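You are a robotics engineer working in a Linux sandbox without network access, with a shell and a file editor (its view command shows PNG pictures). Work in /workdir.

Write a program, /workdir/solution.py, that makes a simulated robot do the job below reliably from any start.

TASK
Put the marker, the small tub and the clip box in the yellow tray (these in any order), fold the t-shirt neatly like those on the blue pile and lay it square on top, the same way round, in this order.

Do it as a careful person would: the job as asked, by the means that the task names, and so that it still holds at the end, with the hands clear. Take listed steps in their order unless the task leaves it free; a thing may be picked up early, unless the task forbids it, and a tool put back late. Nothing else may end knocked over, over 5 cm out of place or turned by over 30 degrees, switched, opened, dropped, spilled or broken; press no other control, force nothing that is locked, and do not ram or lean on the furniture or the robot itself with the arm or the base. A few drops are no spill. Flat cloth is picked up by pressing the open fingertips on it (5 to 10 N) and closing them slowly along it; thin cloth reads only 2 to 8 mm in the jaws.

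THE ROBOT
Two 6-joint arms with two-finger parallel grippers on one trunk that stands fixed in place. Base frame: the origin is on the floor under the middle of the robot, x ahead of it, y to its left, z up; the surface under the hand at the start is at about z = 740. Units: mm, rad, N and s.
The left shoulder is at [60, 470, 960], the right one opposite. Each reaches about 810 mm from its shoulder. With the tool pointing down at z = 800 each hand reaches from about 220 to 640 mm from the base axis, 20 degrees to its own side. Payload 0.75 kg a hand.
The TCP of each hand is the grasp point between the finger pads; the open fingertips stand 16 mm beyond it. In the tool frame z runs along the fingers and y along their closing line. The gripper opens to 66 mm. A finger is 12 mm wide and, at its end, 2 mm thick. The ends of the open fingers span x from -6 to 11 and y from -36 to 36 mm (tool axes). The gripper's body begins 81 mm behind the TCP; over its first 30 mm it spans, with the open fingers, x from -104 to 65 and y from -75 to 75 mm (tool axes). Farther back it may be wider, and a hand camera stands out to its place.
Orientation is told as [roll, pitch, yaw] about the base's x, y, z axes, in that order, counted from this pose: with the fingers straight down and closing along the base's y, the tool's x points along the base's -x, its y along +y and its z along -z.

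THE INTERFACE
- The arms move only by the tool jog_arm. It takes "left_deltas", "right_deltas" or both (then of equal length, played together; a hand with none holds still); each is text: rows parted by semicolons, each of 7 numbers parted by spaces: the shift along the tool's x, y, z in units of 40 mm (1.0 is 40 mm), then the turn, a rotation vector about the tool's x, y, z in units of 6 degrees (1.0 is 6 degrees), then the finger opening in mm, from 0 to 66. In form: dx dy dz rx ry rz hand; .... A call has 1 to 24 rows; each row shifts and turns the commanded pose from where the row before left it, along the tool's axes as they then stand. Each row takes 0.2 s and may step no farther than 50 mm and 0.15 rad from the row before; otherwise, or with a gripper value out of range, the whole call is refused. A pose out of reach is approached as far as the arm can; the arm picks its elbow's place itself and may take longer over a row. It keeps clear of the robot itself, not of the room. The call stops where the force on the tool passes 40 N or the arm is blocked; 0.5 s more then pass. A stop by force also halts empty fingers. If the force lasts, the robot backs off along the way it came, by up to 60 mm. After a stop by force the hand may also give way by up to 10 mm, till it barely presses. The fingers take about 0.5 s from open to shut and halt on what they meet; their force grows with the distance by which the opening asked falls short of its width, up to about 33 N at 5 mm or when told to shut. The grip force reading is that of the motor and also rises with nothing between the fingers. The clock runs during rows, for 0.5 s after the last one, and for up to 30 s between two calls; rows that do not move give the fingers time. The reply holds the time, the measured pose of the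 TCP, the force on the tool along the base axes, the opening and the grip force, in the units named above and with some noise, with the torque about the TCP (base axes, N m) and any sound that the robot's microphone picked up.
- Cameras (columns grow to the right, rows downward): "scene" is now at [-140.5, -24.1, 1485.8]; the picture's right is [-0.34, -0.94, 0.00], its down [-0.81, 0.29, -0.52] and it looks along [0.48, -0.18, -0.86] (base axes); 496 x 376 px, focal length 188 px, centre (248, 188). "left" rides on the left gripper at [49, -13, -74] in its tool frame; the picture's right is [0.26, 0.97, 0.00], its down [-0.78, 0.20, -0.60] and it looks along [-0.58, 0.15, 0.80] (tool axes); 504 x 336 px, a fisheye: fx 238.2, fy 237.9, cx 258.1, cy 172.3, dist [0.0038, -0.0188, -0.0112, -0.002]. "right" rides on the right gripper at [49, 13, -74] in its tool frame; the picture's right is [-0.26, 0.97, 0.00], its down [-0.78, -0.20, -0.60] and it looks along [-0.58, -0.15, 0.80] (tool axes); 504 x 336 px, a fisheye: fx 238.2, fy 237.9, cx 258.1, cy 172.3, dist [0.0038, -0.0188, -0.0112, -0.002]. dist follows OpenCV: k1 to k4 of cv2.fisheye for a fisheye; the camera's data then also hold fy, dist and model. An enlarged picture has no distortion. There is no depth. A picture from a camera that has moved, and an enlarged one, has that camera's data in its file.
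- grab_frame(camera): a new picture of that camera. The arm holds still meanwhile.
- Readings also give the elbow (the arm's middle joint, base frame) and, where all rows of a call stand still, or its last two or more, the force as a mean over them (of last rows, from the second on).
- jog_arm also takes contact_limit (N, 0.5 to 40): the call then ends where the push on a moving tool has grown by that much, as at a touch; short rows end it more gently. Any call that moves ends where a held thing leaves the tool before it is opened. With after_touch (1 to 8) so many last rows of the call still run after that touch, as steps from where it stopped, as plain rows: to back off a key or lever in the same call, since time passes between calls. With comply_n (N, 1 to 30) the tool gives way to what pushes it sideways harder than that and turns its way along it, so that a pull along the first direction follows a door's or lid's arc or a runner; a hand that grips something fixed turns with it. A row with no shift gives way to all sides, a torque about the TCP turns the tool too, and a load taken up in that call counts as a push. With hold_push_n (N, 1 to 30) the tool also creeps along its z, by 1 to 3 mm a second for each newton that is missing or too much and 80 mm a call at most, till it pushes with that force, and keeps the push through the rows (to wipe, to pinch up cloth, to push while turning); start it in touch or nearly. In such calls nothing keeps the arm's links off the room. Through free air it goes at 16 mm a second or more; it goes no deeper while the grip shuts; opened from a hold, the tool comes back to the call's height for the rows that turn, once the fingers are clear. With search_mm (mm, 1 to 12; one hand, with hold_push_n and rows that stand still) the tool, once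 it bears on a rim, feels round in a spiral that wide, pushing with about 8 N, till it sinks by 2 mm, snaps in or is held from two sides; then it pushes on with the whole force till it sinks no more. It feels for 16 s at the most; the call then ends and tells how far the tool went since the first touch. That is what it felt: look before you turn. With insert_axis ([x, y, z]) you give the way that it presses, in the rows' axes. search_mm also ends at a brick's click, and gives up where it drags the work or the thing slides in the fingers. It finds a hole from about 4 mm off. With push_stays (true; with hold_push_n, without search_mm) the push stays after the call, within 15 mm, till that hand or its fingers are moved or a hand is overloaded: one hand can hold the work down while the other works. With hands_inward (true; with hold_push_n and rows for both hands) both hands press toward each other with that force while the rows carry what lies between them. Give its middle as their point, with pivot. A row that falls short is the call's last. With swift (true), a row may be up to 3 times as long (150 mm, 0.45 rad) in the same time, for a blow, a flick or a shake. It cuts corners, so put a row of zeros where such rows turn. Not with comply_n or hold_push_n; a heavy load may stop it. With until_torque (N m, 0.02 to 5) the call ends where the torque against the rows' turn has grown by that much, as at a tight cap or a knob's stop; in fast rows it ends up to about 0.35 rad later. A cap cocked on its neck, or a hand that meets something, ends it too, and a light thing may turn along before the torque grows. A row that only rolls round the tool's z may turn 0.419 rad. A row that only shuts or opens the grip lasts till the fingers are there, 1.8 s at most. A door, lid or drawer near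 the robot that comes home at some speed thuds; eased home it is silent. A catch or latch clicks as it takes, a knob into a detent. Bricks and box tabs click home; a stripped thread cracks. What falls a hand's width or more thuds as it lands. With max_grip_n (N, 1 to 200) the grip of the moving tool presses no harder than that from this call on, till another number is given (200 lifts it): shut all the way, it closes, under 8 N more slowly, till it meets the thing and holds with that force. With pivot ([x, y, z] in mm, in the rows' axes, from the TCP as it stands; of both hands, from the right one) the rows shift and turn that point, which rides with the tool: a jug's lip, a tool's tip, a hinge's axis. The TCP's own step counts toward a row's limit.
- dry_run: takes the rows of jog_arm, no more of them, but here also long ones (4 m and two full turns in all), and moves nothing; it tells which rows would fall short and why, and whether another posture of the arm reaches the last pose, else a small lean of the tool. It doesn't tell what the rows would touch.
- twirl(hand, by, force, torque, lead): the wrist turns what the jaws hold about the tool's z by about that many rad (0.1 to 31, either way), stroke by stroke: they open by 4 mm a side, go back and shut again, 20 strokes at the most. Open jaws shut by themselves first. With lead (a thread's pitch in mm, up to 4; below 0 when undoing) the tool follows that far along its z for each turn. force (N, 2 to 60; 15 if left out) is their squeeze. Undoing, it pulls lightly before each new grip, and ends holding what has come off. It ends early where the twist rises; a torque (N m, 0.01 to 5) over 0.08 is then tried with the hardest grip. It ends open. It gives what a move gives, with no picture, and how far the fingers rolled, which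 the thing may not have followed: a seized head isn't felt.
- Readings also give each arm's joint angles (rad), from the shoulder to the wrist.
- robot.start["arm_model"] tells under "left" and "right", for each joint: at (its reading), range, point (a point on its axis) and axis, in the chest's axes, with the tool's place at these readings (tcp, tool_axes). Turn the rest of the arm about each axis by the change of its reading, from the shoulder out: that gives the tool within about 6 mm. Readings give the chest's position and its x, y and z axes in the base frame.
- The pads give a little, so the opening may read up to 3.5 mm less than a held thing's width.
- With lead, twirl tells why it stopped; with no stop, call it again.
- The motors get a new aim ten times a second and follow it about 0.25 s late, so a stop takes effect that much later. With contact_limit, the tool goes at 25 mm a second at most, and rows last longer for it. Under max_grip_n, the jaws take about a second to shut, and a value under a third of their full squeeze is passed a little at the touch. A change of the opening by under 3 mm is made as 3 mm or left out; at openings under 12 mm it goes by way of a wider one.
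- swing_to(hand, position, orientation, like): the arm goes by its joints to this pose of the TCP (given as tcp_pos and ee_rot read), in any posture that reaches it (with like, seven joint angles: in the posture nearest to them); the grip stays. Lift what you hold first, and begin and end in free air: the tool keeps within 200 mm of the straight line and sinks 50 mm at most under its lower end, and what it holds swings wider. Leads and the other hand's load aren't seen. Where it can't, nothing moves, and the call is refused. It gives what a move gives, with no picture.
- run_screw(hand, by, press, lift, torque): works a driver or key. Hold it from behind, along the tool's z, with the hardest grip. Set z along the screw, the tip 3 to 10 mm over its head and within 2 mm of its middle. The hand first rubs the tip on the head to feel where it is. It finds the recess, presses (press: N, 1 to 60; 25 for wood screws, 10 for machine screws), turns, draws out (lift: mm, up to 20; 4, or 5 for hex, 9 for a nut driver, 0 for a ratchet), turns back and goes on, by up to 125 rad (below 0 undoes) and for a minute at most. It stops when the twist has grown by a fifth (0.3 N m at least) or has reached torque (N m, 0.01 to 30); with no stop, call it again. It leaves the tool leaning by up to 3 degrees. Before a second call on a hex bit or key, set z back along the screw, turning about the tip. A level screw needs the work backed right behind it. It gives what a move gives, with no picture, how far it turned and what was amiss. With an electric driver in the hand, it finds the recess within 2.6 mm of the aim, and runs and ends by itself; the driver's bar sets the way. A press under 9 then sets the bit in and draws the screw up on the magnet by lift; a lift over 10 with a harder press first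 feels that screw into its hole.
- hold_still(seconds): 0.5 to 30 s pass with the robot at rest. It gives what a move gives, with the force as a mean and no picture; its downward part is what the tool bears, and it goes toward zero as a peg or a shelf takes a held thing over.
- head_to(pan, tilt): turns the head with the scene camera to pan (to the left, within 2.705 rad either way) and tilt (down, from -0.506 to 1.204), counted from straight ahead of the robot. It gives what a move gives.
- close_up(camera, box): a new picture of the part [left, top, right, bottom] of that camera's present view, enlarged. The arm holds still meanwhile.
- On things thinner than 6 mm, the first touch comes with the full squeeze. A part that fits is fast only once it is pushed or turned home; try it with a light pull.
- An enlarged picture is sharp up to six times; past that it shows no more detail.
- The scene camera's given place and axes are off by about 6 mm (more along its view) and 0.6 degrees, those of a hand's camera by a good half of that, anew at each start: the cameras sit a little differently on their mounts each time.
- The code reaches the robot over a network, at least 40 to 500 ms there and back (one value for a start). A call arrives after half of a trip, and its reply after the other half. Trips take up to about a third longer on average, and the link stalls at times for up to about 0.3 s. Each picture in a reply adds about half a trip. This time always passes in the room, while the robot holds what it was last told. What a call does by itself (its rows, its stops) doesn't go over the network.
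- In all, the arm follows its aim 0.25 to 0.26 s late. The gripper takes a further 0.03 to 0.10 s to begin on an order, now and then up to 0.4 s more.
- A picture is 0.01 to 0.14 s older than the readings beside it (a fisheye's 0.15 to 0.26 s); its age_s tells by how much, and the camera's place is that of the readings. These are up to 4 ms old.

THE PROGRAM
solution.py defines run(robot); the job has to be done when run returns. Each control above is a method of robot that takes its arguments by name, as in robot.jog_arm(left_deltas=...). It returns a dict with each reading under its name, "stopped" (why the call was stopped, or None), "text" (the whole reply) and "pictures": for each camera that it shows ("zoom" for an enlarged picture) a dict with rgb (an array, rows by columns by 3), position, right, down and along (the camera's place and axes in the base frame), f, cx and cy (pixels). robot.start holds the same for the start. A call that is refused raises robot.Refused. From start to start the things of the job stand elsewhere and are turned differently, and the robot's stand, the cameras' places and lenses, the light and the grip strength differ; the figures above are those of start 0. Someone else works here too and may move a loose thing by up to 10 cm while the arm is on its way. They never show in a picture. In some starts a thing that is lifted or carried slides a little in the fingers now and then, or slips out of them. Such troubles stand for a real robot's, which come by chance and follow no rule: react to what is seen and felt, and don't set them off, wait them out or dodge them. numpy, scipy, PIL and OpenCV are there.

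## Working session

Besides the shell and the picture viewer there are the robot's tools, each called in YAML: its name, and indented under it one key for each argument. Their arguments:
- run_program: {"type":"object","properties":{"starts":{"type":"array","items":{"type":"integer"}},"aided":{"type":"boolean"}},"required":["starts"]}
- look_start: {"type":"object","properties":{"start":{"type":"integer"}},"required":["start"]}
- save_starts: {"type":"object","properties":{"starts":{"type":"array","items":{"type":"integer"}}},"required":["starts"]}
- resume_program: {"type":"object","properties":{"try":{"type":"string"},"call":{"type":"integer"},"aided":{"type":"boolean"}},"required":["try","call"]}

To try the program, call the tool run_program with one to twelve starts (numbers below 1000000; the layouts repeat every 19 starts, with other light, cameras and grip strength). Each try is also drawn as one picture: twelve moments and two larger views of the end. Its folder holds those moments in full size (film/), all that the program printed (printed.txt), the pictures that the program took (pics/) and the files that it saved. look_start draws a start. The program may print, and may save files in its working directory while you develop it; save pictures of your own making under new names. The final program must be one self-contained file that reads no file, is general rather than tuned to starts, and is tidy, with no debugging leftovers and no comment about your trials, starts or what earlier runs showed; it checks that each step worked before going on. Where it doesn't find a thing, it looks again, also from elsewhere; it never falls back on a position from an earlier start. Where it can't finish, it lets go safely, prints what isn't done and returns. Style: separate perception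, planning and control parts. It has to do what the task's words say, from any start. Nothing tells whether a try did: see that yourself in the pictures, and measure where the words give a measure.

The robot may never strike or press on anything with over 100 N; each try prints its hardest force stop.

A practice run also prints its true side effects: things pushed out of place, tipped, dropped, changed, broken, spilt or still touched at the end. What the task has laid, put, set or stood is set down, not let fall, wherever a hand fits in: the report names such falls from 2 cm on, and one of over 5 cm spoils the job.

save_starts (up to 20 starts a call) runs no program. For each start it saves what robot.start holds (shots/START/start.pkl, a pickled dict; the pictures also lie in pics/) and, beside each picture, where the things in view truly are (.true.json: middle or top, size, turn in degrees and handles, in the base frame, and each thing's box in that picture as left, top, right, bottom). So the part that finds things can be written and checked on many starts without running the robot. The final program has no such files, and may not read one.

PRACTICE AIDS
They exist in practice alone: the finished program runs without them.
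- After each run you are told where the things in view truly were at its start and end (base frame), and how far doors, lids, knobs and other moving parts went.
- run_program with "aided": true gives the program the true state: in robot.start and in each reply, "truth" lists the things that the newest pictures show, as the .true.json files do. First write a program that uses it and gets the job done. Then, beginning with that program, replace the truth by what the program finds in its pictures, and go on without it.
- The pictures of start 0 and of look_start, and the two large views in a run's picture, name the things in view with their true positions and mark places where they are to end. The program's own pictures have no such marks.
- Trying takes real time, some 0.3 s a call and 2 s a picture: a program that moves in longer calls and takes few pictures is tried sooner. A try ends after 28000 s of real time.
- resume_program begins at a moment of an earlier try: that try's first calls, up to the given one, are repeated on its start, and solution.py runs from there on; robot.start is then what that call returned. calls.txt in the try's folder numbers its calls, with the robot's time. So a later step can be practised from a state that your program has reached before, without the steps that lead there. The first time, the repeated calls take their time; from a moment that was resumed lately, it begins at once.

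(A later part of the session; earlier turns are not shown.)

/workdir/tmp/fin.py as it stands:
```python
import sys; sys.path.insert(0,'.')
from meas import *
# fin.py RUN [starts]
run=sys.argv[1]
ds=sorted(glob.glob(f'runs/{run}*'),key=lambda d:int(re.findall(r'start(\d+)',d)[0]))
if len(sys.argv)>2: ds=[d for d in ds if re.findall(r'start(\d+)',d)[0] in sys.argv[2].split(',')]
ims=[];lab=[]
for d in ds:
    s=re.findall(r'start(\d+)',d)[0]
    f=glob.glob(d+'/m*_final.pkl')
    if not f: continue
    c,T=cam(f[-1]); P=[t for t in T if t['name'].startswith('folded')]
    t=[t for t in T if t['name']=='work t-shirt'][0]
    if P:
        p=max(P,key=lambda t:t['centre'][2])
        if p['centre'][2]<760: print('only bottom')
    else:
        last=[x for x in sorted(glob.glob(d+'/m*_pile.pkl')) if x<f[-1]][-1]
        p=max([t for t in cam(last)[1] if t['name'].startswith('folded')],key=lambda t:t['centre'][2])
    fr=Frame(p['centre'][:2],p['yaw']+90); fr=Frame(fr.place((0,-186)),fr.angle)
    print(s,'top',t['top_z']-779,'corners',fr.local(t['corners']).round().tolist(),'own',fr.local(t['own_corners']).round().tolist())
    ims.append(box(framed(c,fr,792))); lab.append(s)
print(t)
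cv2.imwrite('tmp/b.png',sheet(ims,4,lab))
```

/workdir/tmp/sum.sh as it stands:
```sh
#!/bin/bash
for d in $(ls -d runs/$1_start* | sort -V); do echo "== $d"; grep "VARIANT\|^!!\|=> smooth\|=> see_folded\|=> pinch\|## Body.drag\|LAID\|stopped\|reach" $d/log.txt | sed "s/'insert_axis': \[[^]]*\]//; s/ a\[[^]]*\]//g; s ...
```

run_program:
  starts: [31,32,33,34,35,36,37,38,39,40,41,42]
  aided: true

```text
start 31: the program ran to its end; ended at 328 s after 266 calls; force stops 0; side effects: tee pile was pushed out of place; picture: runs/025_start31/film.png
truly, at the start (base frame, mm): marker middle [583.0, 180.0, 750.0], turned -80.0 degrees; yellow tray top [341.0, 148.0, 744.0], turned -90.0 degrees; small tub middle [494.0, 215.0, 763.0], turned -68.0 degrees; clip box middle [510.0, 115.0, 754.0], turned -120.0 degrees; work t-shirt middle [543.0, -171.0, 757.0], its own corners (two of the hem, then the upper outer ends) [[769.0, -450.0, 742.0], [291.0, -436.0, 742.0], [457.0, 14.0, 743.0], [637.0, -1.0, 741.0]], the middle of its top edge [566.0, -48.0, 776.0], 49% lying open; yellow tray middle [341.0, 148.0, 755.0], turned -90.0 degrees
truly, at the end (base frame, mm): marker middle [377.0, 150.0, 754.0], turned -91.0 degrees; yellow tray top [337.0, 146.0, 744.0], turned -91.0 degrees; small tub middle [313.0, 190.0, 767.0], turned -86.0 degrees; clip box middle [316.0, 94.0, 758.0], turned -92.0 degrees; work t-shirt middle [599.0, -709.0, 791.0], its own corners (two of the hem, then the upper outer ends) [[762.0, -669.0, 781.0], [734.0, -709.0, 781.0], [671.0, -638.0, 780.0], [624.0, -774.0, 792.0]], the middle of its top edge [776.0, -716.0, 781.0], 26% lying open; folded blue t-shirt middle [610.0, -655.0, 749.0], turned -79.0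 degrees; yellow tray middle [337.0, 146.0, 755.0], turned -91.0 degrees; folded blue t-shirt middle [605.0, -716.0, 769.0], turned -93.0 degrees

start 32: the program ran to its end; ended at 334 s after 246 calls; force stops 0; side effects: none; picture: runs/025_start32/film.png
truly, at the start (base frame, mm): marker middle [650.0, 169.0, 750.0], turned -111.0 degrees; yellow tray top [356.0, 181.0, 744.0], turned -93.0 degrees; small tub middle [513.0, 242.0, 763.0], turned -96.0 degrees; clip box middle [493.0, 75.0, 754.0], turned -129.0 degrees; work t-shirt middle [543.0, -171.0, 757.0], its own corners (two of the hem, then the upper outer ends) [[769.0, -450.0, 742.0], [291.0, -436.0, 742.0], [457.0, 14.0, 743.0], [637.0, -1.0, 741.0]], the middle of its top edge [566.0, -48.0, 776.0], 49% lying open; yellow tray middle [356.0, 181.0, 755.0], turned -93.0 degrees
truly, at the end (base frame, mm): marker middle [389.0, 177.0, 754.0], turned -93.0 degrees; yellow tray top [351.0, 182.0, 744.0], turned -93.0 degrees; small tub middle [328.0, 234.0, 767.0], turned -109.0 degrees; clip box middle [325.0, 136.0, 758.0], turned -93.0 degrees; work t-shirt middle [475.0, -736.0, 791.0], its own corners (two of the hem, then the upper outer ends) [[606.0, -677.0, 781.0], [570.0, -717.0, 784.0], [536.0, -673.0, 780.0], [527.0, -796.0, 793.0]], the middle of its top edge [665.0, -717.0, 781.0], 28% lying open; folded blue t-shirt middle [488.0, -737.0, 769.0], turned -84.0 degrees; folded blue t-shirt middle [502.0, -724.0, 749.0], turned -87.0 degrees; yellow tray middle [351.0, 182.0, 755.0], turned -93.0 degrees

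start 33: the program ran to its end; ended at 376 s after 247 calls; force stops 0; side effects: tee pile was pushed out of place; picture: runs/025_start33/film.png
truly, at the start (base frame, mm): marker middle [619.0, 189.0, 750.0], turned -68.0 degrees; yellow tray top [376.0, 238.0, 744.0], turned -91.0 degrees; small tub middle [513.0, 254.0, 763.0], turned -90.0 degrees; clip box middle [504.0, 74.0, 754.0], turned -117.0 degrees; work t-shirt middle [543.0, -171.0, 757.0], its own corners (two of the hem, then the upper outer ends) [[769.0, -450.0, 742.0], [291.0, -436.0, 742.0], [457.0, 14.0, 743.0], [637.0, -1.0, 741.0]], the middle of its top edge [566.0, -48.0, 776.0], 49% lying open; yellow tray middle [376.0, 238.0, 755.0], turned -91.0 degrees
truly, at the end (base frame, mm): marker middle [404.0, 243.0, 754.0], turned -91.0 degrees; yellow tray top [369.0, 237.0, 744.0], turned -91.0 degrees; small tub middle [345.0, 285.0, 767.0], turned -96.0 degrees; clip box middle [344.0, 193.0, 758.0], turned -91.0 degrees; work t-shirt middle [421.0, -252.0, 796.0], its own corners (two of the hem, then the upper outer ends) [[582.0, -167.0, 788.0], [548.0, -192.0, 781.0], [419.0, -164.0, 780.0], [512.0, -250.0, 791.0]], the middle of its top edge [561.0, -317.0, 798.0], 25% lying open; folded blue t-shirt middle [443.0, -262.0, 769.0], turned -80.0 degrees; yellow tray middle [369.0, 237.0, 755.0], turned -91.0 degrees; folded blue t-shirt middle [459.0, -245.0, 749.0], turned -84.0 degrees
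Not done: the t-shirt is not folded neatly on the pile (the t-shirt does not lie square on the pile).
Not done: the pile is not where it stood (the pile is not to be seen).

start 34: the program ran to its end; ended at 397 s after 293 calls; force stops 0; side effects: tee pile was pushed out of place; picture: runs/025_start34/film.png
truly, at the start (base frame, mm): marker middle [667.0, 120.0, 750.0], turned -59.0 degrees; yellow tray top [363.0, 238.0, 744.0], turned -92.0 degrees; small tub middle [506.0, 234.0, 763.0], turned -64.0 degrees; clip box middle [488.0, 55.0, 754.0], turned -92.0 degrees; work t-shirt middle [543.0, -171.0, 757.0], its own corners (two of the hem, then the upper outer ends) [[769.0, -449.0, 742.0], [292.0, -436.0, 742.0], [457.0, 14.0, 743.0], [637.0, 0.0, 741.0]], the middle of its top edge [566.0, -48.0, 776.0], 49% lying open; yellow tray middle [363.0, 238.0, 755.0], turned -92.0 degrees
truly, at the end (base frame, mm): marker middle [403.0, 244.0, 754.0], turned -95.0 degrees; yellow tray top [366.0, 242.0, 744.0], turned -93.0 degrees; small tub middle [336.0, 302.0, 767.0], turned -68.0 degrees; clip box middle [340.0, 200.0, 758.0], turned -94.0 degrees; work t-shirt middle [588.0, -727.0, 790.0], its own corners (two of the hem, then the upper outer ends) [[775.0, -703.0, 781.0], [711.0, -725.0, 781.0], [636.0, -668.0, 780.0], [671.0, -750.0, 797.0]], the middle of its top edge [754.0, -772.0, 783.0], 27% lying open; yellow tray middle [366.0, 242.0, 755.0], turned -93.0 degrees; folded blue t-shirt middle [609.0, -653.0, 749.0], turned -84.0 degrees; folded blue t-shirt middle [596.0, -739.0, 769.0], turned -100.0 degrees

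start 35: the program ran to its end; ended at 207 s after 247 calls; force stops 0; side effects: none; picture: runs/025_start35/film.png
truly, at the start (base frame, mm): marker middle [680.0, 153.0, 750.0], turned -58.0 degrees; yellow tray top [363.0, 206.0, 744.0], turned -96.0 degrees; small tub middle [499.0, 218.0, 763.0], turned -67.0 degrees; clip box middle [495.0, 97.0, 754.0], turned -103.0 degrees; work t-shirt middle [543.0, -171.0, 757.0], its own corners (two of the hem, then the upper outer ends) [[769.0, -449.0, 742.0], [292.0, -436.0, 742.0], [457.0, 14.0, 743.0], [637.0, 0.0, 741.0]], the middle of its top edge [566.0, -48.0, 776.0], 49% lying open; yellow tray middle [363.0, 206.0, 755.0], turned -96.0 degrees
truly, at the end (base frame, mm): marker middle [654.0, 171.0, 750.0], turned -58.0 degrees; yellow tray top [363.0, 206.0, 744.0], turned -96.0 degrees; small tub middle [340.0, 264.0, 767.0], turned -73.0 degrees; clip box middle [337.0, 164.0, 758.0], turned -95.0 degrees; work t-shirt middle [543.0, -171.0, 757.0], its own corners (two of the hem, then the upper outer ends) [[769.0, -449.0, 742.0], [292.0, -436.0, 742.0], [457.0, 14.0, 743.0], [637.0, 0.0, 741.0]], the middle of its top edge [566.0, -48.0, 776.0], 49% lying open; yellow tray middle [363.0, 206.0, 755.0], turned -96.0 degrees; folded blue t-shirt middle [580.0, -739.0, 769.0], turned -75.0 degrees; folded blue t-shirt middle [592.0, -729.0, 749.0], turned -77.0 degrees
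Not done: the three things are not all in the tray, and the t-shirt is not folded (the marker could not be put in the tray).

start 36: the program ran to its end; ended at 360 s after 236 calls; force stops 0; side effects: none; picture: runs/025_start36/film.png
truly, at the start (base frame, mm): marker middle [600.0, 191.0, 750.0], turned -98.0 degrees; yellow tray top [360.0, 189.0, 744.0], turned -93.0 degrees; small tub middle [500.0, 204.0, 763.0], turned -85.0 degrees; clip box middle [504.0, 103.0, 754.0], turned -138.0 degrees; work t-shirt middle [543.0, -171.0, 757.0], its own corners (two of the hem, then the upper outer ends) [[769.0, -450.0, 742.0], [291.0, -436.0, 742.0], [457.0, 14.0, 743.0], [637.0, -1.0, 741.0]], the middle of its top edge [566.0, -48.0, 776.0], 49% lying open; yellow tray middle [360.0, 189.0, 755.0], turned -93.0 degrees
truly, at the end (base frame, mm): marker middle [391.0, 187.0, 754.0], turned -92.0 degrees; yellow tray top [354.0, 188.0, 744.0], turned -93.0 degrees; small tub middle [331.0, 244.0, 767.0], turned -92.0 degrees; clip box middle [326.0, 144.0, 758.0], turned -93.0 degrees; work t-shirt middle [477.0, -692.0, 791.0], its own corners (two of the hem, then the upper outer ends) [[609.0, -627.0, 781.0], [577.0, -662.0, 781.0], [522.0, -611.0, 780.0], [531.0, -723.0, 798.0]], the middle of its top edge [672.0, -672.0, 781.0], 28% lying open; folded blue t-shirt middle [501.0, -698.0, 769.0], turned -83.0 degrees; folded blue t-shirt middle [516.0, -688.0, 749.0], turned -86.0 degrees; yellow tray middle [354.0, 188.0, 755.0], turned -93.0 degrees

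start 37: the program ran to its end; ended at 388 s after 268 calls; force stops 0; side effects: none; picture: runs/025_start37/film.png
truly, at the start (base frame, mm): marker middle [638.0, 176.0, 750.0], turned -93.0 degrees; yellow tray top [364.0, 160.0, 744.0], turned -82.0 degrees; small tub middle [515.0, 228.0, 763.0], turned -81.0 degrees; clip box middle [498.0, 129.0, 754.0], turned -105.0 degrees; work t-shirt middle [543.0, -171.0, 757.0], its own corners (two of the hem, then the upper outer ends) [[769.0, -450.0, 742.0], [291.0, -436.0, 742.0], [457.0, 14.0, 743.0], [637.0, -1.0, 741.0]], the middle of its top edge [566.0, -48.0, 776.0], 49% lying open; yellow tray middle [364.0, 160.0, 755.0], turned -82.0 degrees
truly, at the end (base frame, mm): marker middle [403.0, 160.0, 754.0], turned -83.0 degrees; yellow tray top [365.0, 158.0, 744.0], turned -83.0 degrees; small tub middle [326.0, 214.0, 767.0], turned -98.0 degrees; clip box middle [349.0, 112.0, 758.0], turned -84.0 degrees; work t-shirt middle [548.0, -702.0, 791.0], its own corners (two of the hem, then the upper outer ends) [[675.0, -663.0, 785.0], [630.0, -686.0, 786.0], [618.0, -654.0, 782.0], [610.0, -763.0, 789.0]], the middle of its top edge [745.0, -724.0, 781.0], 28% lying open; folded blue t-shirt middle [566.0, -708.0, 769.0], turned -92.0 degrees; folded blue t-shirt middle [583.0, -701.0, 749.0], turned -93.0 degrees; yellow tray middle [365.0, 158.0, 755.0], turned -83.0 degrees

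start 38: the program ran to its end; ended at 285 s after 241 calls; force stops 0; side effects: none; picture: runs/025_start38/film.png
truly, at the start (base frame, mm): marker middle [644.0, 165.0, 750.0], turned -50.0 degrees; yellow tray top [347.0, 167.0, 744.0], turned -89.0 degrees; small tub middle [491.0, 227.0, 763.0], turned -79.0 degrees; clip box middle [515.0, 84.0, 754.0], turned -105.0 degrees; work t-shirt middle [543.0, -171.0, 757.0], its own corners (two of the hem, then the upper outer ends) [[769.0, -450.0, 742.0], [291.0, -436.0, 742.0], [457.0, 14.0, 743.0], [637.0, -1.0, 741.0]], the middle of its top edge [566.0, -48.0, 776.0], 49% lying open; yellow tray middle [347.0, 167.0, 755.0], turned -89.0 degrees
truly, at the end (base frame, mm): marker middle [388.0, 173.0, 754.0], turned -91.0 degrees; yellow tray top [347.0, 167.0, 744.0], turned -90.0 degrees; small tub middle [320.0, 220.0, 767.0], turned -99.0 degrees; clip box middle [327.0, 121.0, 758.0], turned -90.0 degrees; work t-shirt middle [495.0, -717.0, 791.0], its own corners (two of the hem, then the upper outer ends) [[628.0, -691.0, 788.0], [604.0, -735.0, 783.0], [561.0, -648.0, 780.0], [546.0, -750.0, 804.0]], the middle of its top edge [684.0, -737.0, 781.0], 28% lying open; folded blue t-shirt middle [509.0, -722.0, 769.0], turned -97.0 degrees; folded blue t-shirt middle [526.0, -724.0, 749.0], turned -99.0 degrees; yellow tray middle [347.0, 167.0, 755.0], turned -90.0 degrees

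start 39: the program ran to its end; ended at 246 s after 172 calls; force stops 0; side effects: none; picture: runs/025_start39/film.png
truly, at the start (base frame, mm): marker middle [595.0, 175.0, 750.0], turned -111.0 degrees; yellow tray top [355.0, 155.0, 744.0], turned -85.0 degrees; small tub middle [504.0, 221.0, 763.0], turned -73.0 degrees; clip box middle [508.0, 70.0, 754.0], turned -90.0 degrees; work t-shirt middle [543.0, -171.0, 757.0], its own corners (two of the hem, then the upper outer ends) [[769.0, -449.0, 742.0], [292.0, -436.0, 742.0], [457.0, 14.0, 743.0], [637.0, 0.0, 741.0]], the middle of its top edge [566.0, -48.0, 776.0], 49% lying open; yellow tray middle [355.0, 155.0, 755.0], turned -85.0 degrees
truly, at the end (base frame, mm): marker middle [389.0, 164.0, 754.0], turned -86.0 degrees; yellow tray top [352.0, 156.0, 744.0], turned -85.0 degrees; small tub middle [318.0, 205.0, 767.0], turned -90.0 degrees; clip box middle [330.0, 110.0, 758.0], turned -86.0 degrees; work t-shirt middle [614.0, -23.0, 755.0], its own corners (two of the hem, then the upper outer ends) [[619.0, -175.0, 761.0], [471.0, -228.0, 761.0], [449.0, 40.0, 744.0], [416.0, 76.0, 773.0]], the middle of its top edge [704.0, 236.0, 742.0], 33% lying open; yellow tray middle [352.0, 156.0, 755.0], turned -85.0 degrees; folded blue t-shirt middle [565.0, -749.0, 769.0], turned -84.0 degrees; folded blue t-shirt middle [579.0, -737.0, 749.0], turned -87.0 degrees
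Not done: the t-shirt is not folded neatly on the pile (a place on the cloth is out of reach).

start 40: the program ran to its end; ended at 395 s after 348 calls; force stops 0; side effects: none; picture: runs/025_start40/film.png
truly, at the start (base frame, mm): marker middle [660.0, 170.0, 750.0], turned -77.0 degrees; yellow tray top [356.0, 161.0, 744.0], turned -94.0 degrees; small tub middle [513.0, 242.0, 763.0], turned -73.0 degrees; clip box middle [518.0, 136.0, 754.0], turned -93.0 degrees; work t-shirt middle [543.0, -171.0, 757.0], its own corners (two of the hem, then the upper outer ends) [[769.0, -450.0, 742.0], [291.0, -436.0, 742.0], [457.0, 14.0, 743.0], [637.0, -1.0, 741.0]], the middle of its top edge [566.0, -48.0, 776.0], 49% lying open; yellow tray middle [356.0, 161.0, 755.0], turned -94.0 degrees
truly, at the end (base frame, mm): marker middle [390.0, 161.0, 754.0], turned -98.0 degrees; yellow tray top [351.0, 165.0, 744.0], turned -94.0 degrees; small tub middle [327.0, 214.0, 767.0], turned -88.0 degrees; clip box middle [324.0, 122.0, 758.0], turned -95.0 degrees; work t-shirt middle [533.0, -724.0, 790.0], its own corners (two of the hem, then the upper outer ends) [[654.0, -659.0, 784.0], [629.0, -696.0, 785.0], [592.0, -664.0, 780.0], [600.0, -774.0, 788.0]], the middle of its top edge [728.0, -705.0, 781.0], 29% lying open; folded blue t-shirt middle [551.0, -725.0, 769.0], turned -83.0 degrees; yellow tray middle [351.0, 165.0, 755.0], turned -94.0 degrees; folded blue t-shirt middle [566.0, -713.0, 749.0], turned -85.0 degrees

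start 41: the program ran to its end; ended at 331 s after 242 calls; force stops 0; side effects: none; picture: runs/025_start41/film.png
truly, at the start (base frame, mm): marker middle [569.0, 117.0, 750.0], turned -92.0 degrees; yellow tray top [346.0, 233.0, 744.0], turned -90.0 degrees; small tub middle [494.0, 239.0, 763.0], turned -80.0 degrees; clip box middle [497.0, 126.0, 754.0], turned -131.0 degrees; work t-shirt middle [543.0, -171.0, 757.0], its own corners (two of the hem, then the upper outer ends) [[769.0, -450.0, 742.0], [291.0, -436.0, 742.0], [457.0, 14.0, 743.0], [637.0, -1.0, 741.0]], the middle of its top edge [566.0, -48.0, 776.0], 49% lying open; yellow tray middle [346.0, 233.0, 755.0], turned -90.0 degrees
truly, at the end (base frame, mm): marker middle [394.0, 230.0, 754.0], turned -92.0 degrees; yellow tray top [353.0, 229.0, 744.0], turned -91.0 degrees; small tub middle [324.0, 276.0, 767.0], turned -86.0 degrees; clip box middle [327.0, 186.0, 758.0], turned -91.0 degrees; work t-shirt middle [569.0, -700.0, 790.0], its own corners (two of the hem, then the upper outer ends) [[681.0, -647.0, 783.0], [705.0, -698.0, 781.0], [636.0, -634.0, 780.0], [632.0, -754.0, 789.0]], the middle of its top edge [757.0, -673.0, 781.0], 28% lying open; yellow tray middle [353.0, 229.0, 755.0], turned -91.0 degrees; folded blue t-shirt middle [584.0, -704.0, 769.0], turned -82.0 degrees; folded blue t-shirt middle [598.0, -686.0, 749.0], turned -84.0 degrees

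start 42: the program ran to its end; ended at 362 s after 255 calls; force stops 0; side effects: none; picture: runs/025_start42/film.png
truly, at the start (base frame, mm): marker middle [609.0, 145.0, 750.0], turned -73.0 degrees; yellow tray top [362.0, 210.0, 744.0], turned -90.0 degrees; small tub middle [505.0, 238.0, 763.0], turned -73.0 degrees; clip box middle [497.0, 127.0, 754.0], turned -101.0 degrees; work t-shirt middle [543.0, -171.0, 757.0], its own corners (two of the hem, then the upper outer ends) [[769.0, -450.0, 742.0], [291.0, -436.0, 742.0], [457.0, 14.0, 743.0], [637.0, -1.0, 741.0]], the middle of its top edge [566.0, -48.0, 776.0], 49% lying open; yellow tray middle [362.0, 210.0, 755.0], turned -90.0 degrees
truly, at the end (base frame, mm): marker middle [406.0, 208.0, 754.0], turned -92.0 degrees; yellow tray top [367.0, 208.0, 744.0], turned -90.0 degrees; small tub middle [335.0, 261.0, 767.0], turned -93.0 degrees; clip box middle [340.0, 161.0, 758.0], turned -89.0 degrees; work t-shirt middle [540.0, -719.0, 791.0], its own corners (two of the hem, then the upper outer ends) [[651.0, -654.0, 784.0], [634.0, -685.0, 784.0], [599.0, -629.0, 780.0], [597.0, -776.0, 793.0]], the middle of its top edge [728.0, -678.0, 781.0], 28% lying open; yellow tray middle [367.0, 208.0, 755.0], turned -90.0 degrees; folded blue t-shirt middle [561.0, -723.0, 769.0], turned -79.0 degrees; folded blue t-shirt middle [574.0, -710.0, 749.0], turned -82.0 degrees
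```

```bash
cd /workdir; mkdir -p old/p025 && cp p/*.py old/p025/; tmp/sum.sh 025 170; python3 tmp/fin.py 025 | cut -c1-200; python3 tmp/tab.py 025 | cut -c1-280; python3 tmp/t_fr4.py 025 >/dev/null
```

```text
== runs/025_start31
VARIANT 11 {'pile': 1, 'opening': 48, 'low': 1}
=> pinch {left:H(416,-9;-41;[ 4. -4.]), right:H(324,-401;-22;[-8.  3.])}
## Body.drag ({left:H(288,279;9;[-7. -1.]), right:H(361,-194;9;[0. 0.])}, {left:H(288,279;9;[-7. -1.]), right:H(366,-225;9;[0. 0.])}, 4, 8) call 148 t 153.2 real 467
=> smooth (F(401,408;99.2), hem[661. 663. 665.])
=> pinch {left:H(590,68;4;[37.  3.]), right:H(274,28;9;[0. 0.])}
=> see_folded (F(227,233;181.8), 362.9)
## Body.drag ({right:H(564,-639;20;[0. 0.])}, {right:H(446,-85;-11;[0. 0.])}, 39.0, 12) call 183 t 203.8 real 833
=> see_folded (F(227,233;181.8), 362.7)
  #203 t=230.3 r=935 n=2 {'max_grip_n': 200, 'hold_push_n': 10, } L[572.  96. 745.] e[ 5. -2. -0.] F[-9.  7. 12.] w5.2 R[315. 115. 745.] e[ 4.  4. -1.] F[ 0.  3. 13.] w3.
  #209 t=236.2 r=1008 n=1 {} R[326. 101. 759.] e[0. 0. 0.] F[-2. -6.  0.] w61.5  right hand : row 1 (row 1: the arm would meet the other arm; short by 10.0 mm and 0.0 rad
=> pinch {left:H(562,101;-178;[18.  1.]), right:H(328,105;10;[20.  3.])}
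LAID F(637,-280;-22.0) print in pile frame [  7.6 -14.5] 1.7
== runs/025_start32
VARIANT 9 {'pile': 1, 'opening': 56, 'low': 1}
=> pinch {left:H(419,-8;-41;[ 4. -4.]), right:H(325,-400;-22;[-8.  3.])}
=> smooth (F(410,417;98.4), hem[670. 674. 679.])
=> pinch {left:H(591,66;3;[37.  2.]), right:H(276,26;8;[0. 0.])}
=> see_folded (F(213,231;182.4), 383.8)
## Body.drag ({right:H(429,-646;20;[0. 0.])}, {right:H(446,-85;-19;[0. 0.])}, 39.0, 12) call 169 t 217.0 real 763
=> see_folded (F(213,231;182.4), 383.8)
=> pinch {left:H(571,102;-178;[21.  1.]), right:H(339,105;10;[27.  5.])}
LAID F(641,-287;-23.4) print in pile frame [  3.9 -27.4] 0.8
== runs/025_start33
VARIANT 10 {'pile': 0, 'opening': 48, 'low': 0}
=> pinch {left:H(419,-6;-41;[ 4. -4.]), right:H(326,-400;-22;[-8.  3.])}
## Body.drag ({left:H(284,283;8;[-8. -1.]), right:H(351,-179;8;[0. 0.])}, {left:H(284,283;8;[-8. -1.]), right:H(357,-222;8;[0. 0.])}, 4, 8) call 133 t 188.9 real 521
## Body.drag ({left:H(558,316;10;[0. 0.]), right:H(640,-150;10;[28.  5.])}, {left:H(558,316;10;[0. 0.]), right:H(646,-186;10;[28.  5.])}, 4, 8) call 146 t 205.2 real 594
=> smooth (F(394,397;99.5), hem[658. 652. 644.])
=> pinch {left:H(580,60;5;[36.  3.]), right:H(274,37;10;[0. 0.])}
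=> see_folded (F(246,213;184.6), 347.7)
## Body.drag ({right:H(590,-618;20;[0. 0.])}, {right:H(412,-48;4;[0. 0.])}, 39.0, 12) call 181 t 264.4 real 988
=> see_folded (F(246,214;184.4), 347.7)
=> pinch {left:H(572,96;-176;[24.  2.]), right:H(332,89;12;[21.  5.])}
LAID F(557,-264;-24.4) print in pile frame [-61.8  41.2] -10.9
!! Folding lay_on_pile Failure('the t-shirt does not lie square on the pile')
!! Pile find Failure('the pile is not to be seen')
!! Pile put_back Failure('the pile is not to be seen')
== runs/025_start34
VARIANT 5 {'pile': 1, 'opening': 56, 'low': 0}
=> pinch {left:H(419,-8;-41;[ 4. -4.]), right:H(325,-400;-22;[-8.  3.])}
## Body.drag ({left:H(279,278;9;[-8. -1.]), right:H(355,-196;9;[0. 0.])}, {left:H(279,278;9;[-8. -1.]), right:H(359,-226;9;[0. 0.])}, 4, 8) call 159 t 189.9 real 509
## Body.drag ({left:H(555,316;10;[0. 0.]), right:H(639,-158;10;[26.  5.])}, {left:H(555,316;10;[0. 0.]), right:H(644,-186;10;[26.  5.])}, 4, 8) call 172 t 203.8 real 571
=> smooth (F(388,396;100.3), hem[672. 663. 654.])
=> pinch {left:H(561,46;5;[35.  3.]), right:H(274,26;10;[0. 0.])}
=> see_folded (F(235,212;185.0), 362.2)
## Body.drag ({right:H(558,-630;20;[0. 0.])}, {right:H(446,-85;5;[0. 0.])}, 39.0, 12) call 207 t 265.6 real 1011
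=> see_folded (F(235,212;185.0), 362.2)
=> pinch {left:H(576,98;-175;[26.  2.]), right:H(323,88;13;[22.  5.])}
LAID F(623,-279;-21.3) print in pile frame [ 5.2 -7.5] 1.6
== runs/025_start35
VARIANT 14 {'pile': 0, 'opening': 48, 'low': 1}
!! Tidying fill Failure('the marker could not be put in the tray')
== runs/025_start36
VARIANT 9 {'pile': 1, 'opening': 56, 'low': 1}
=> pinch {left:H(416,-9;-41;[ 4. -4.]), right:H(321,-400;-22;[-8.  3.])}
=> smooth (F(446,435;94.8), hem[665. 665. 665.])
=> pinch {left:H(617,79;-0;[38. -0.]), right:H(279,66;5;[1. 0.])}
=> see_folded (F(215,233;181.3), 372.0)
## Body.drag ({right:H(435,-604;20;[0. 0.])}, {right:H(446,-85;-12;[0. 0.])}, 39.0, 12) call 161 t 233.3 real 840
=> see_folded (F(216,233;181.3), 372.0)
=> pinch {left:H(559,97;-179;[17.  0.]), right:H(315,104;9;[21.  4.])}
LAID F(634,-282;-22.0) print in pile frame [ 16.  -17.9] 3.1
== runs/025_start37
VARIANT 1 {'pile': 1, 'opening': 56, 'low': 1}
=> pinch {left:H(414,-12;-41;[ 5. -4.]), right:H(319,-402;-22;[-9.  3.])}
## Body.drag ({left:H(605,355;4;[0. 0.]), right:H(637,-97;4;[37.  3.])}, {left:H(605,355;4;[0. 0.]), right:H(641,-154;4;[37.  3.])}, 4, 8) call 157 t 196.2 real 516
=> smooth (F(445,458;94.2), hem[670. 678. 685.])
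=> pinch {left:H(632,96;-1;[37. -1.]), right:H(275,71;4;[4. 0.])}
=> see_folded (F(199,240;181.3), 391.3)
## Body.drag ({right:H(515,-626;20;[0. 0.])}, {right:H(446,-85;-6;[0. 0.])}, 39.0, 12) call 192 t 255.6 real 934
=> see_folded (F(199,240;181.3), 391.5)
=> pinch {left:H(562,105;-179;[16.  0.]), right:H(338,112;14;[27.  7.])}
LAID F(630,-310;-28.7) print in pile frame [-23.2 -24.4] -6.5
== runs/025_start38
VARIANT 11 {'pile': 1, 'opening': 48, 'low': 1}
=> pinch {left:H(419,-6;-41;[ 4. -4.]), right:H(324,-401;-22;[-8.  3.])}
=> smooth (F(409,413;98.1), hem[673. 678. 683.])
=> pinch {left:H(584,58;3;[37.  2.]), right:H(273,19;8;[0. 0.])}
=> see_folded (F(212,241;180.5), 381.0)
## Body.drag ({right:H(470,-638;20;[0. 0.])}, {right:H(446,-85;-1;[0. 0.])}, 39.0, 12) call 166 t 182.0 real 776
=> see_folded (F(212,241;180.5), 381.0)
=> pinch {left:H(562,101;-180;[17.  0.]), right:H(328,111;13;[25.  6.])}
LAID F(623,-301;-28.0) print in pile frame [ -0.1 -27.8] -0.1
== runs/025_start39
VARIANT 18 {'pile': 0, 'opening': 48, 'low': 0}
=> pinch {left:H(414,-10;-41;[ 4. -4.]), right:H(324,-404;-22;[-8.  3.])}
!! Folding smooth Mishap('the t-shirt does not lie open and smooth')
=> pinch {left:H(276,70;-116;[-0. -0.]), right:H(276,-344;38;[-7. -6.])}
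!! Folding smooth Mishap('the t-shirt does not lie open and smooth')
!! Folding shake_out Mishap('a place on the cloth is out of reach')
== runs/025_start40
VARIANT 9 {'pile': 1, 'opening': 56, 'low': 1}
=> pinch {left:H(418,-8;-41;[ 4. -4.]), right:H(324,-400;-22;[-8.  3.])}
=> smooth (F(412,415;98.3), hem[673. 673. 673.])
=> pinch {left:H(585,59;3;[37.  2.]), right:H(273,29;8;[0. 0.])}
=> see_folded (F(205,246;179.7), 388.0)
## Body.drag ({right:H(505,-630;20;[0. 0.])}, {right:H(446,-85;-4;[0. 0.])}, 39.0, 12) call 272 t 282.1 real 899
=> see_folded (F(205,247;179.6), 388.0)
=> pinch {left:H(560,101;-180;[16. -0.]), right:H(333,115;18;[24.  8.])}
LAID F(624,-310;-28.9) print in pile frame [-19.9 -18.8] -4.6
== runs/025_start41
VARIANT 13 {'pile': 1, 'opening': 56, 'low': 0}
=> pinch {left:H(419,-6;-41;[ 4. -4.]), right:H(324,-399;-22;[-8.  3.])}
=> smooth (F(446,428;94.1), hem[669. 678. 688.])
  #152 t=182.5 r=533 n=3 {'hold_push_n': 10, } L[608.  64. 747.] e[ 3. -1.  5.] F[-4.  3.  6.] w55.4 R[278.  43. 744.] e[2. 3. 2.] F[-0. -1.  8.] w56.0  left hand : row 2
  #153 t=188.4 r=614 n=2 {'max_grip_n': 200, 'hold_push_n': 10, } L[609.  63. 747.] e[ 1. -1. -0.] F[-3.  1.  9.] w5.4 R[279.  46. 744.] e[ 1.  3. -0.] F[ 2.  4. 12.] w3.
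=> pinch {left:H(604,65;-1;[38. -1.]), right:H(275,40;4;[0. 0.])}
=> see_folded (F(209,244;179.1), 382.2)
## Body.drag ({right:H(530,-623;20;[0. 0.])}, {right:H(446,-85;-15;[0. 0.])}, 39.0, 12) call 168 t 215.0 real 851
=> see_folded (F(209,244;179.0), 382.5)
=> pinch {left:H(557,95;-181;[17. -0.]), right:H(325,111;12;[26.  6.])}
LAID F(637,-285;-22.4) print in pile frame [  7.8 -20.5] 0.9
== runs/025_start42
VARIANT 11 {'pile': 1, 'opening': 48, 'low': 1}
=> pinch {left:H(420,-9;-41;[ 5. -4.]), right:H(322,-402;-22;[-8.  3.])}
## Body.drag ({left:H(596,334;8;[0. 0.]), right:H(663,-152;8;[33.  5.])}, {left:H(596,334;8;[0. 0.]), right:H(666,-171;8;[33.  5.])}, 4, 8) call 137 t 172.6 real 469
=> smooth (F(429,426;98.0), hem[676. 674. 673.])
=> pinch {left:H(593,67;3;[38.  2.]), right:H(283,41;8;[0. 0.])}
=> see_folded (F(211,249;178.6), 384.4)
## Body.drag ({right:H(494,-638;20;[0. 0.])}, {right:H(446,-85;-13;[0. 0.])}, 39.0, 12) call 172 t 229.2 real 871
=> see_folded (F(211,249;178.6), 384.8)
  #196 t=261.8 r=1056 n=1 {} R[347. 111. 765.] e[0. 0. 0.] F[-4. -9.  0.] w62.3  right hand : row 1 (row 1: the arm would meet the other arm; short by 6.0 mm and 0.0 rad)
=> pinch {left:H(560,98;-181;[17. -0.]), right:H(348,115;17;[25.  7.])}
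LAID F(628,-311;-30.1) print in pile frame [-21.  -21.6] -6.3
31 top 39.0 corners [[-108.0, 352.0], [-119.0, 20.0], [143.0, 31.0], [139.0, 352.0]] own [[64.0, 33.0], [22.0, 58.0], [89.0, 124.0], [-50.0, 164.0]]
32 top 40.0 corners [[-119.0, 366.0], [-132.0, 13.0], [135.0, 27.0], [134.0, 359.0]] own [[50.0, 62.0], [12.0, 102.0], [59.0, 131.0], [-61.0, 154.0]]
33 top 54.0 corners [[-94.0, 357.0], [-108.0, 35.0], [106.0, 9.0], [147.0, 339.0]] own [[73.0, 33.0], [54.0, 72.0], [107.0, 192.0], [5.0, 116.0]]
34 top 51.0 corners [[-107.0, 356.0], [-115.0, 31.0], [142.0, 22.0], [139.0, 348.0]] own [[81.0, 16.0], [45.0, 76.0], [87.0, 160.0], [13.0, 110.0]]
36 top 57.0 corners [[-111.0, 366.0], [-115.0, 24.0], [138.0, 34.0], [139.0, 372.0]] own [[61.0, 69.0], [29.0, 106.0], [86.0, 154.0], [-25.0, 158.0]]
37 top 47.0 corners [[-107.0, 370.0], [-125.0, 14.0], [109.0, 22.0], [139.0, 360.0]] own [[53.0, 77.0], [28.0, 122.0], [60.0, 135.0], [-50.0, 140.0]]
38 top 42.0 corners [[-137.0, 355.0], [-126.0, 18.0], [145.0, 29.0], [135.0, 368.0]] own [[48.0, 71.0], [-2.0, 90.0], [81.0, 143.0], [-20.0, 146.0]]
40 top 39.0 corners [[-122.0, 375.0], [-125.0, 15.0], [142.0, 26.0], [136.0, 367.0]] own [[53.0, 76.0], [20.0, 105.0], [56.0, 137.0], [-53.0, 145.0]]
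41 top 42.0 corners [[-121.0, 358.0], [-125.0, 17.0], [153.0, 37.0], [131.0, 374.0]] own [[48.0, 84.0], [-8.0, 66.0], [66.0, 126.0], [-53.0, 147.0]]
42 top 41.0 corners [[-119.0, 369.0], [-119.0, 15.0], [142.0, 30.0], [142.0, 369.0]] own [[53.0, 84.0], [26.0, 107.0], [87.0, 130.0], [-57.0, 159.0]]
{'name': 'work t-shirt', 'centre': [432.0, -192.0, 791.0], 'corners': [[230.0, -243.0, 808.0], [554.0, -387.0, 788.0], [646.0, -143.0, 797.0], [336.0, -5.0, 802.0]], 'top_z': 820.0, 'own_corners': [[5
025 31 {pile: 1, opening: 48, low: 1} fold 363 pinchR [121.  84.] 3.2 6.4 L 5.2 4.1 endR [111.  87.] 21.0 endL [129. 330.] 18.0 neck [18. 16.] FL [143.  31.] NL [139. 352.] own [64. 33.] [-50. 164.]
025 32 {pile: 1, opening: 56, low: 1} fold 384 pinchR [127. 125.] 6.5 4.8 L 4.8 4.0 endR [113. 100.] 18.0 endL [130. 337.] 20.0 neck [2. 9.] FL [135.  27.] NL [134. 359.] own [50. 62.] [-61. 154.]
025 33 {pile: 0, opening: 48, low: 0} fold 348 pinchR [118.  85.] 6.4 4.0 L 6.4 4.8 endR [116.  76.] 28.0 endL [132. 322.] 16.0 neck [-69.  80.] FL [106.   9.] NL [147. 339.] own [73. 33.] [  5. 116.]
025 34 {pile: 1, opening: 56, low: 0} fold 362 pinchR [122.  80.] 7.9 6.6 L 6.9 5.3 endR [117.  69.] 33.0 endL [126. 330.] 31.0 neck [ 8. 24.] FL [142.  22.] NL [139. 348.] own [81. 16.] [ 13. 110.]
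025 36 {pile: 1, opening: 56, low: 1} fold 372 pinchR [124. 100.] 7.3 4.9 L 7.3 4.9 endR [118.  91.] 22.0 endL [129. 338.] 21.0 neck [ 8. 12.] FL [138.  34.] NL [139. 372.] own [61. 69.] [-25. 158.]
025 37 {pile: 1, opening: 56, low: 1} fold 392 pinchR [122. 144.] 5.0 4.4 L 6.5 4.7 endR [109. 115.] 20.0 endL [129. 346.] 15.0 neck [-5.  9.] FL [109.  22.] NL [139. 360.] own [53. 77.] [-50. 140.]
025 38 {pile: 1, opening: 48, low: 1} fold 381 pinchR [119. 122.] 6.6 5.4 L 7.5 4.8 endR [114. 105.] 19.0 endL [125. 346.] 16.0 neck [10. 11.] FL [145.  29.] NL [135. 368.] own [48. 71.] [-20. 146.]
025 40 {pile: 1, opening: 56, low: 1} fold 388 pinchR [128. 135.] 6.5 5.0 L 6.5 4.3 endR [113. 114.] 20.0 endL [130. 346.] 16.0 neck [-4. 10.] FL [142.  26.] NL [136. 367.] own [53. 76.] [-53. 145.]
025 41 {pile: 1, opening: 56, low: 0} fold 382 pinchR [122. 126.] 7.6 6.7 L 7.0 4.1 endR [117. 103.] 33.0 endL [128. 343.] 14.0 neck [11. 13.] FL [153.  37.] NL [131. 374.] own [48. 84.] [-53. 147.]
025 42 {pile: 1, opening: 48, low: 1} fold 385 pinchR [122. 131.] 3.9 5.3 L 6.6 5.2 endR [112. 124.] 21.0 endL [128. 341.] 15.0 neck [15. 14.] FL [142.  30.] NL [142. 369.] own [53. 84.] [-57. 159.]
```

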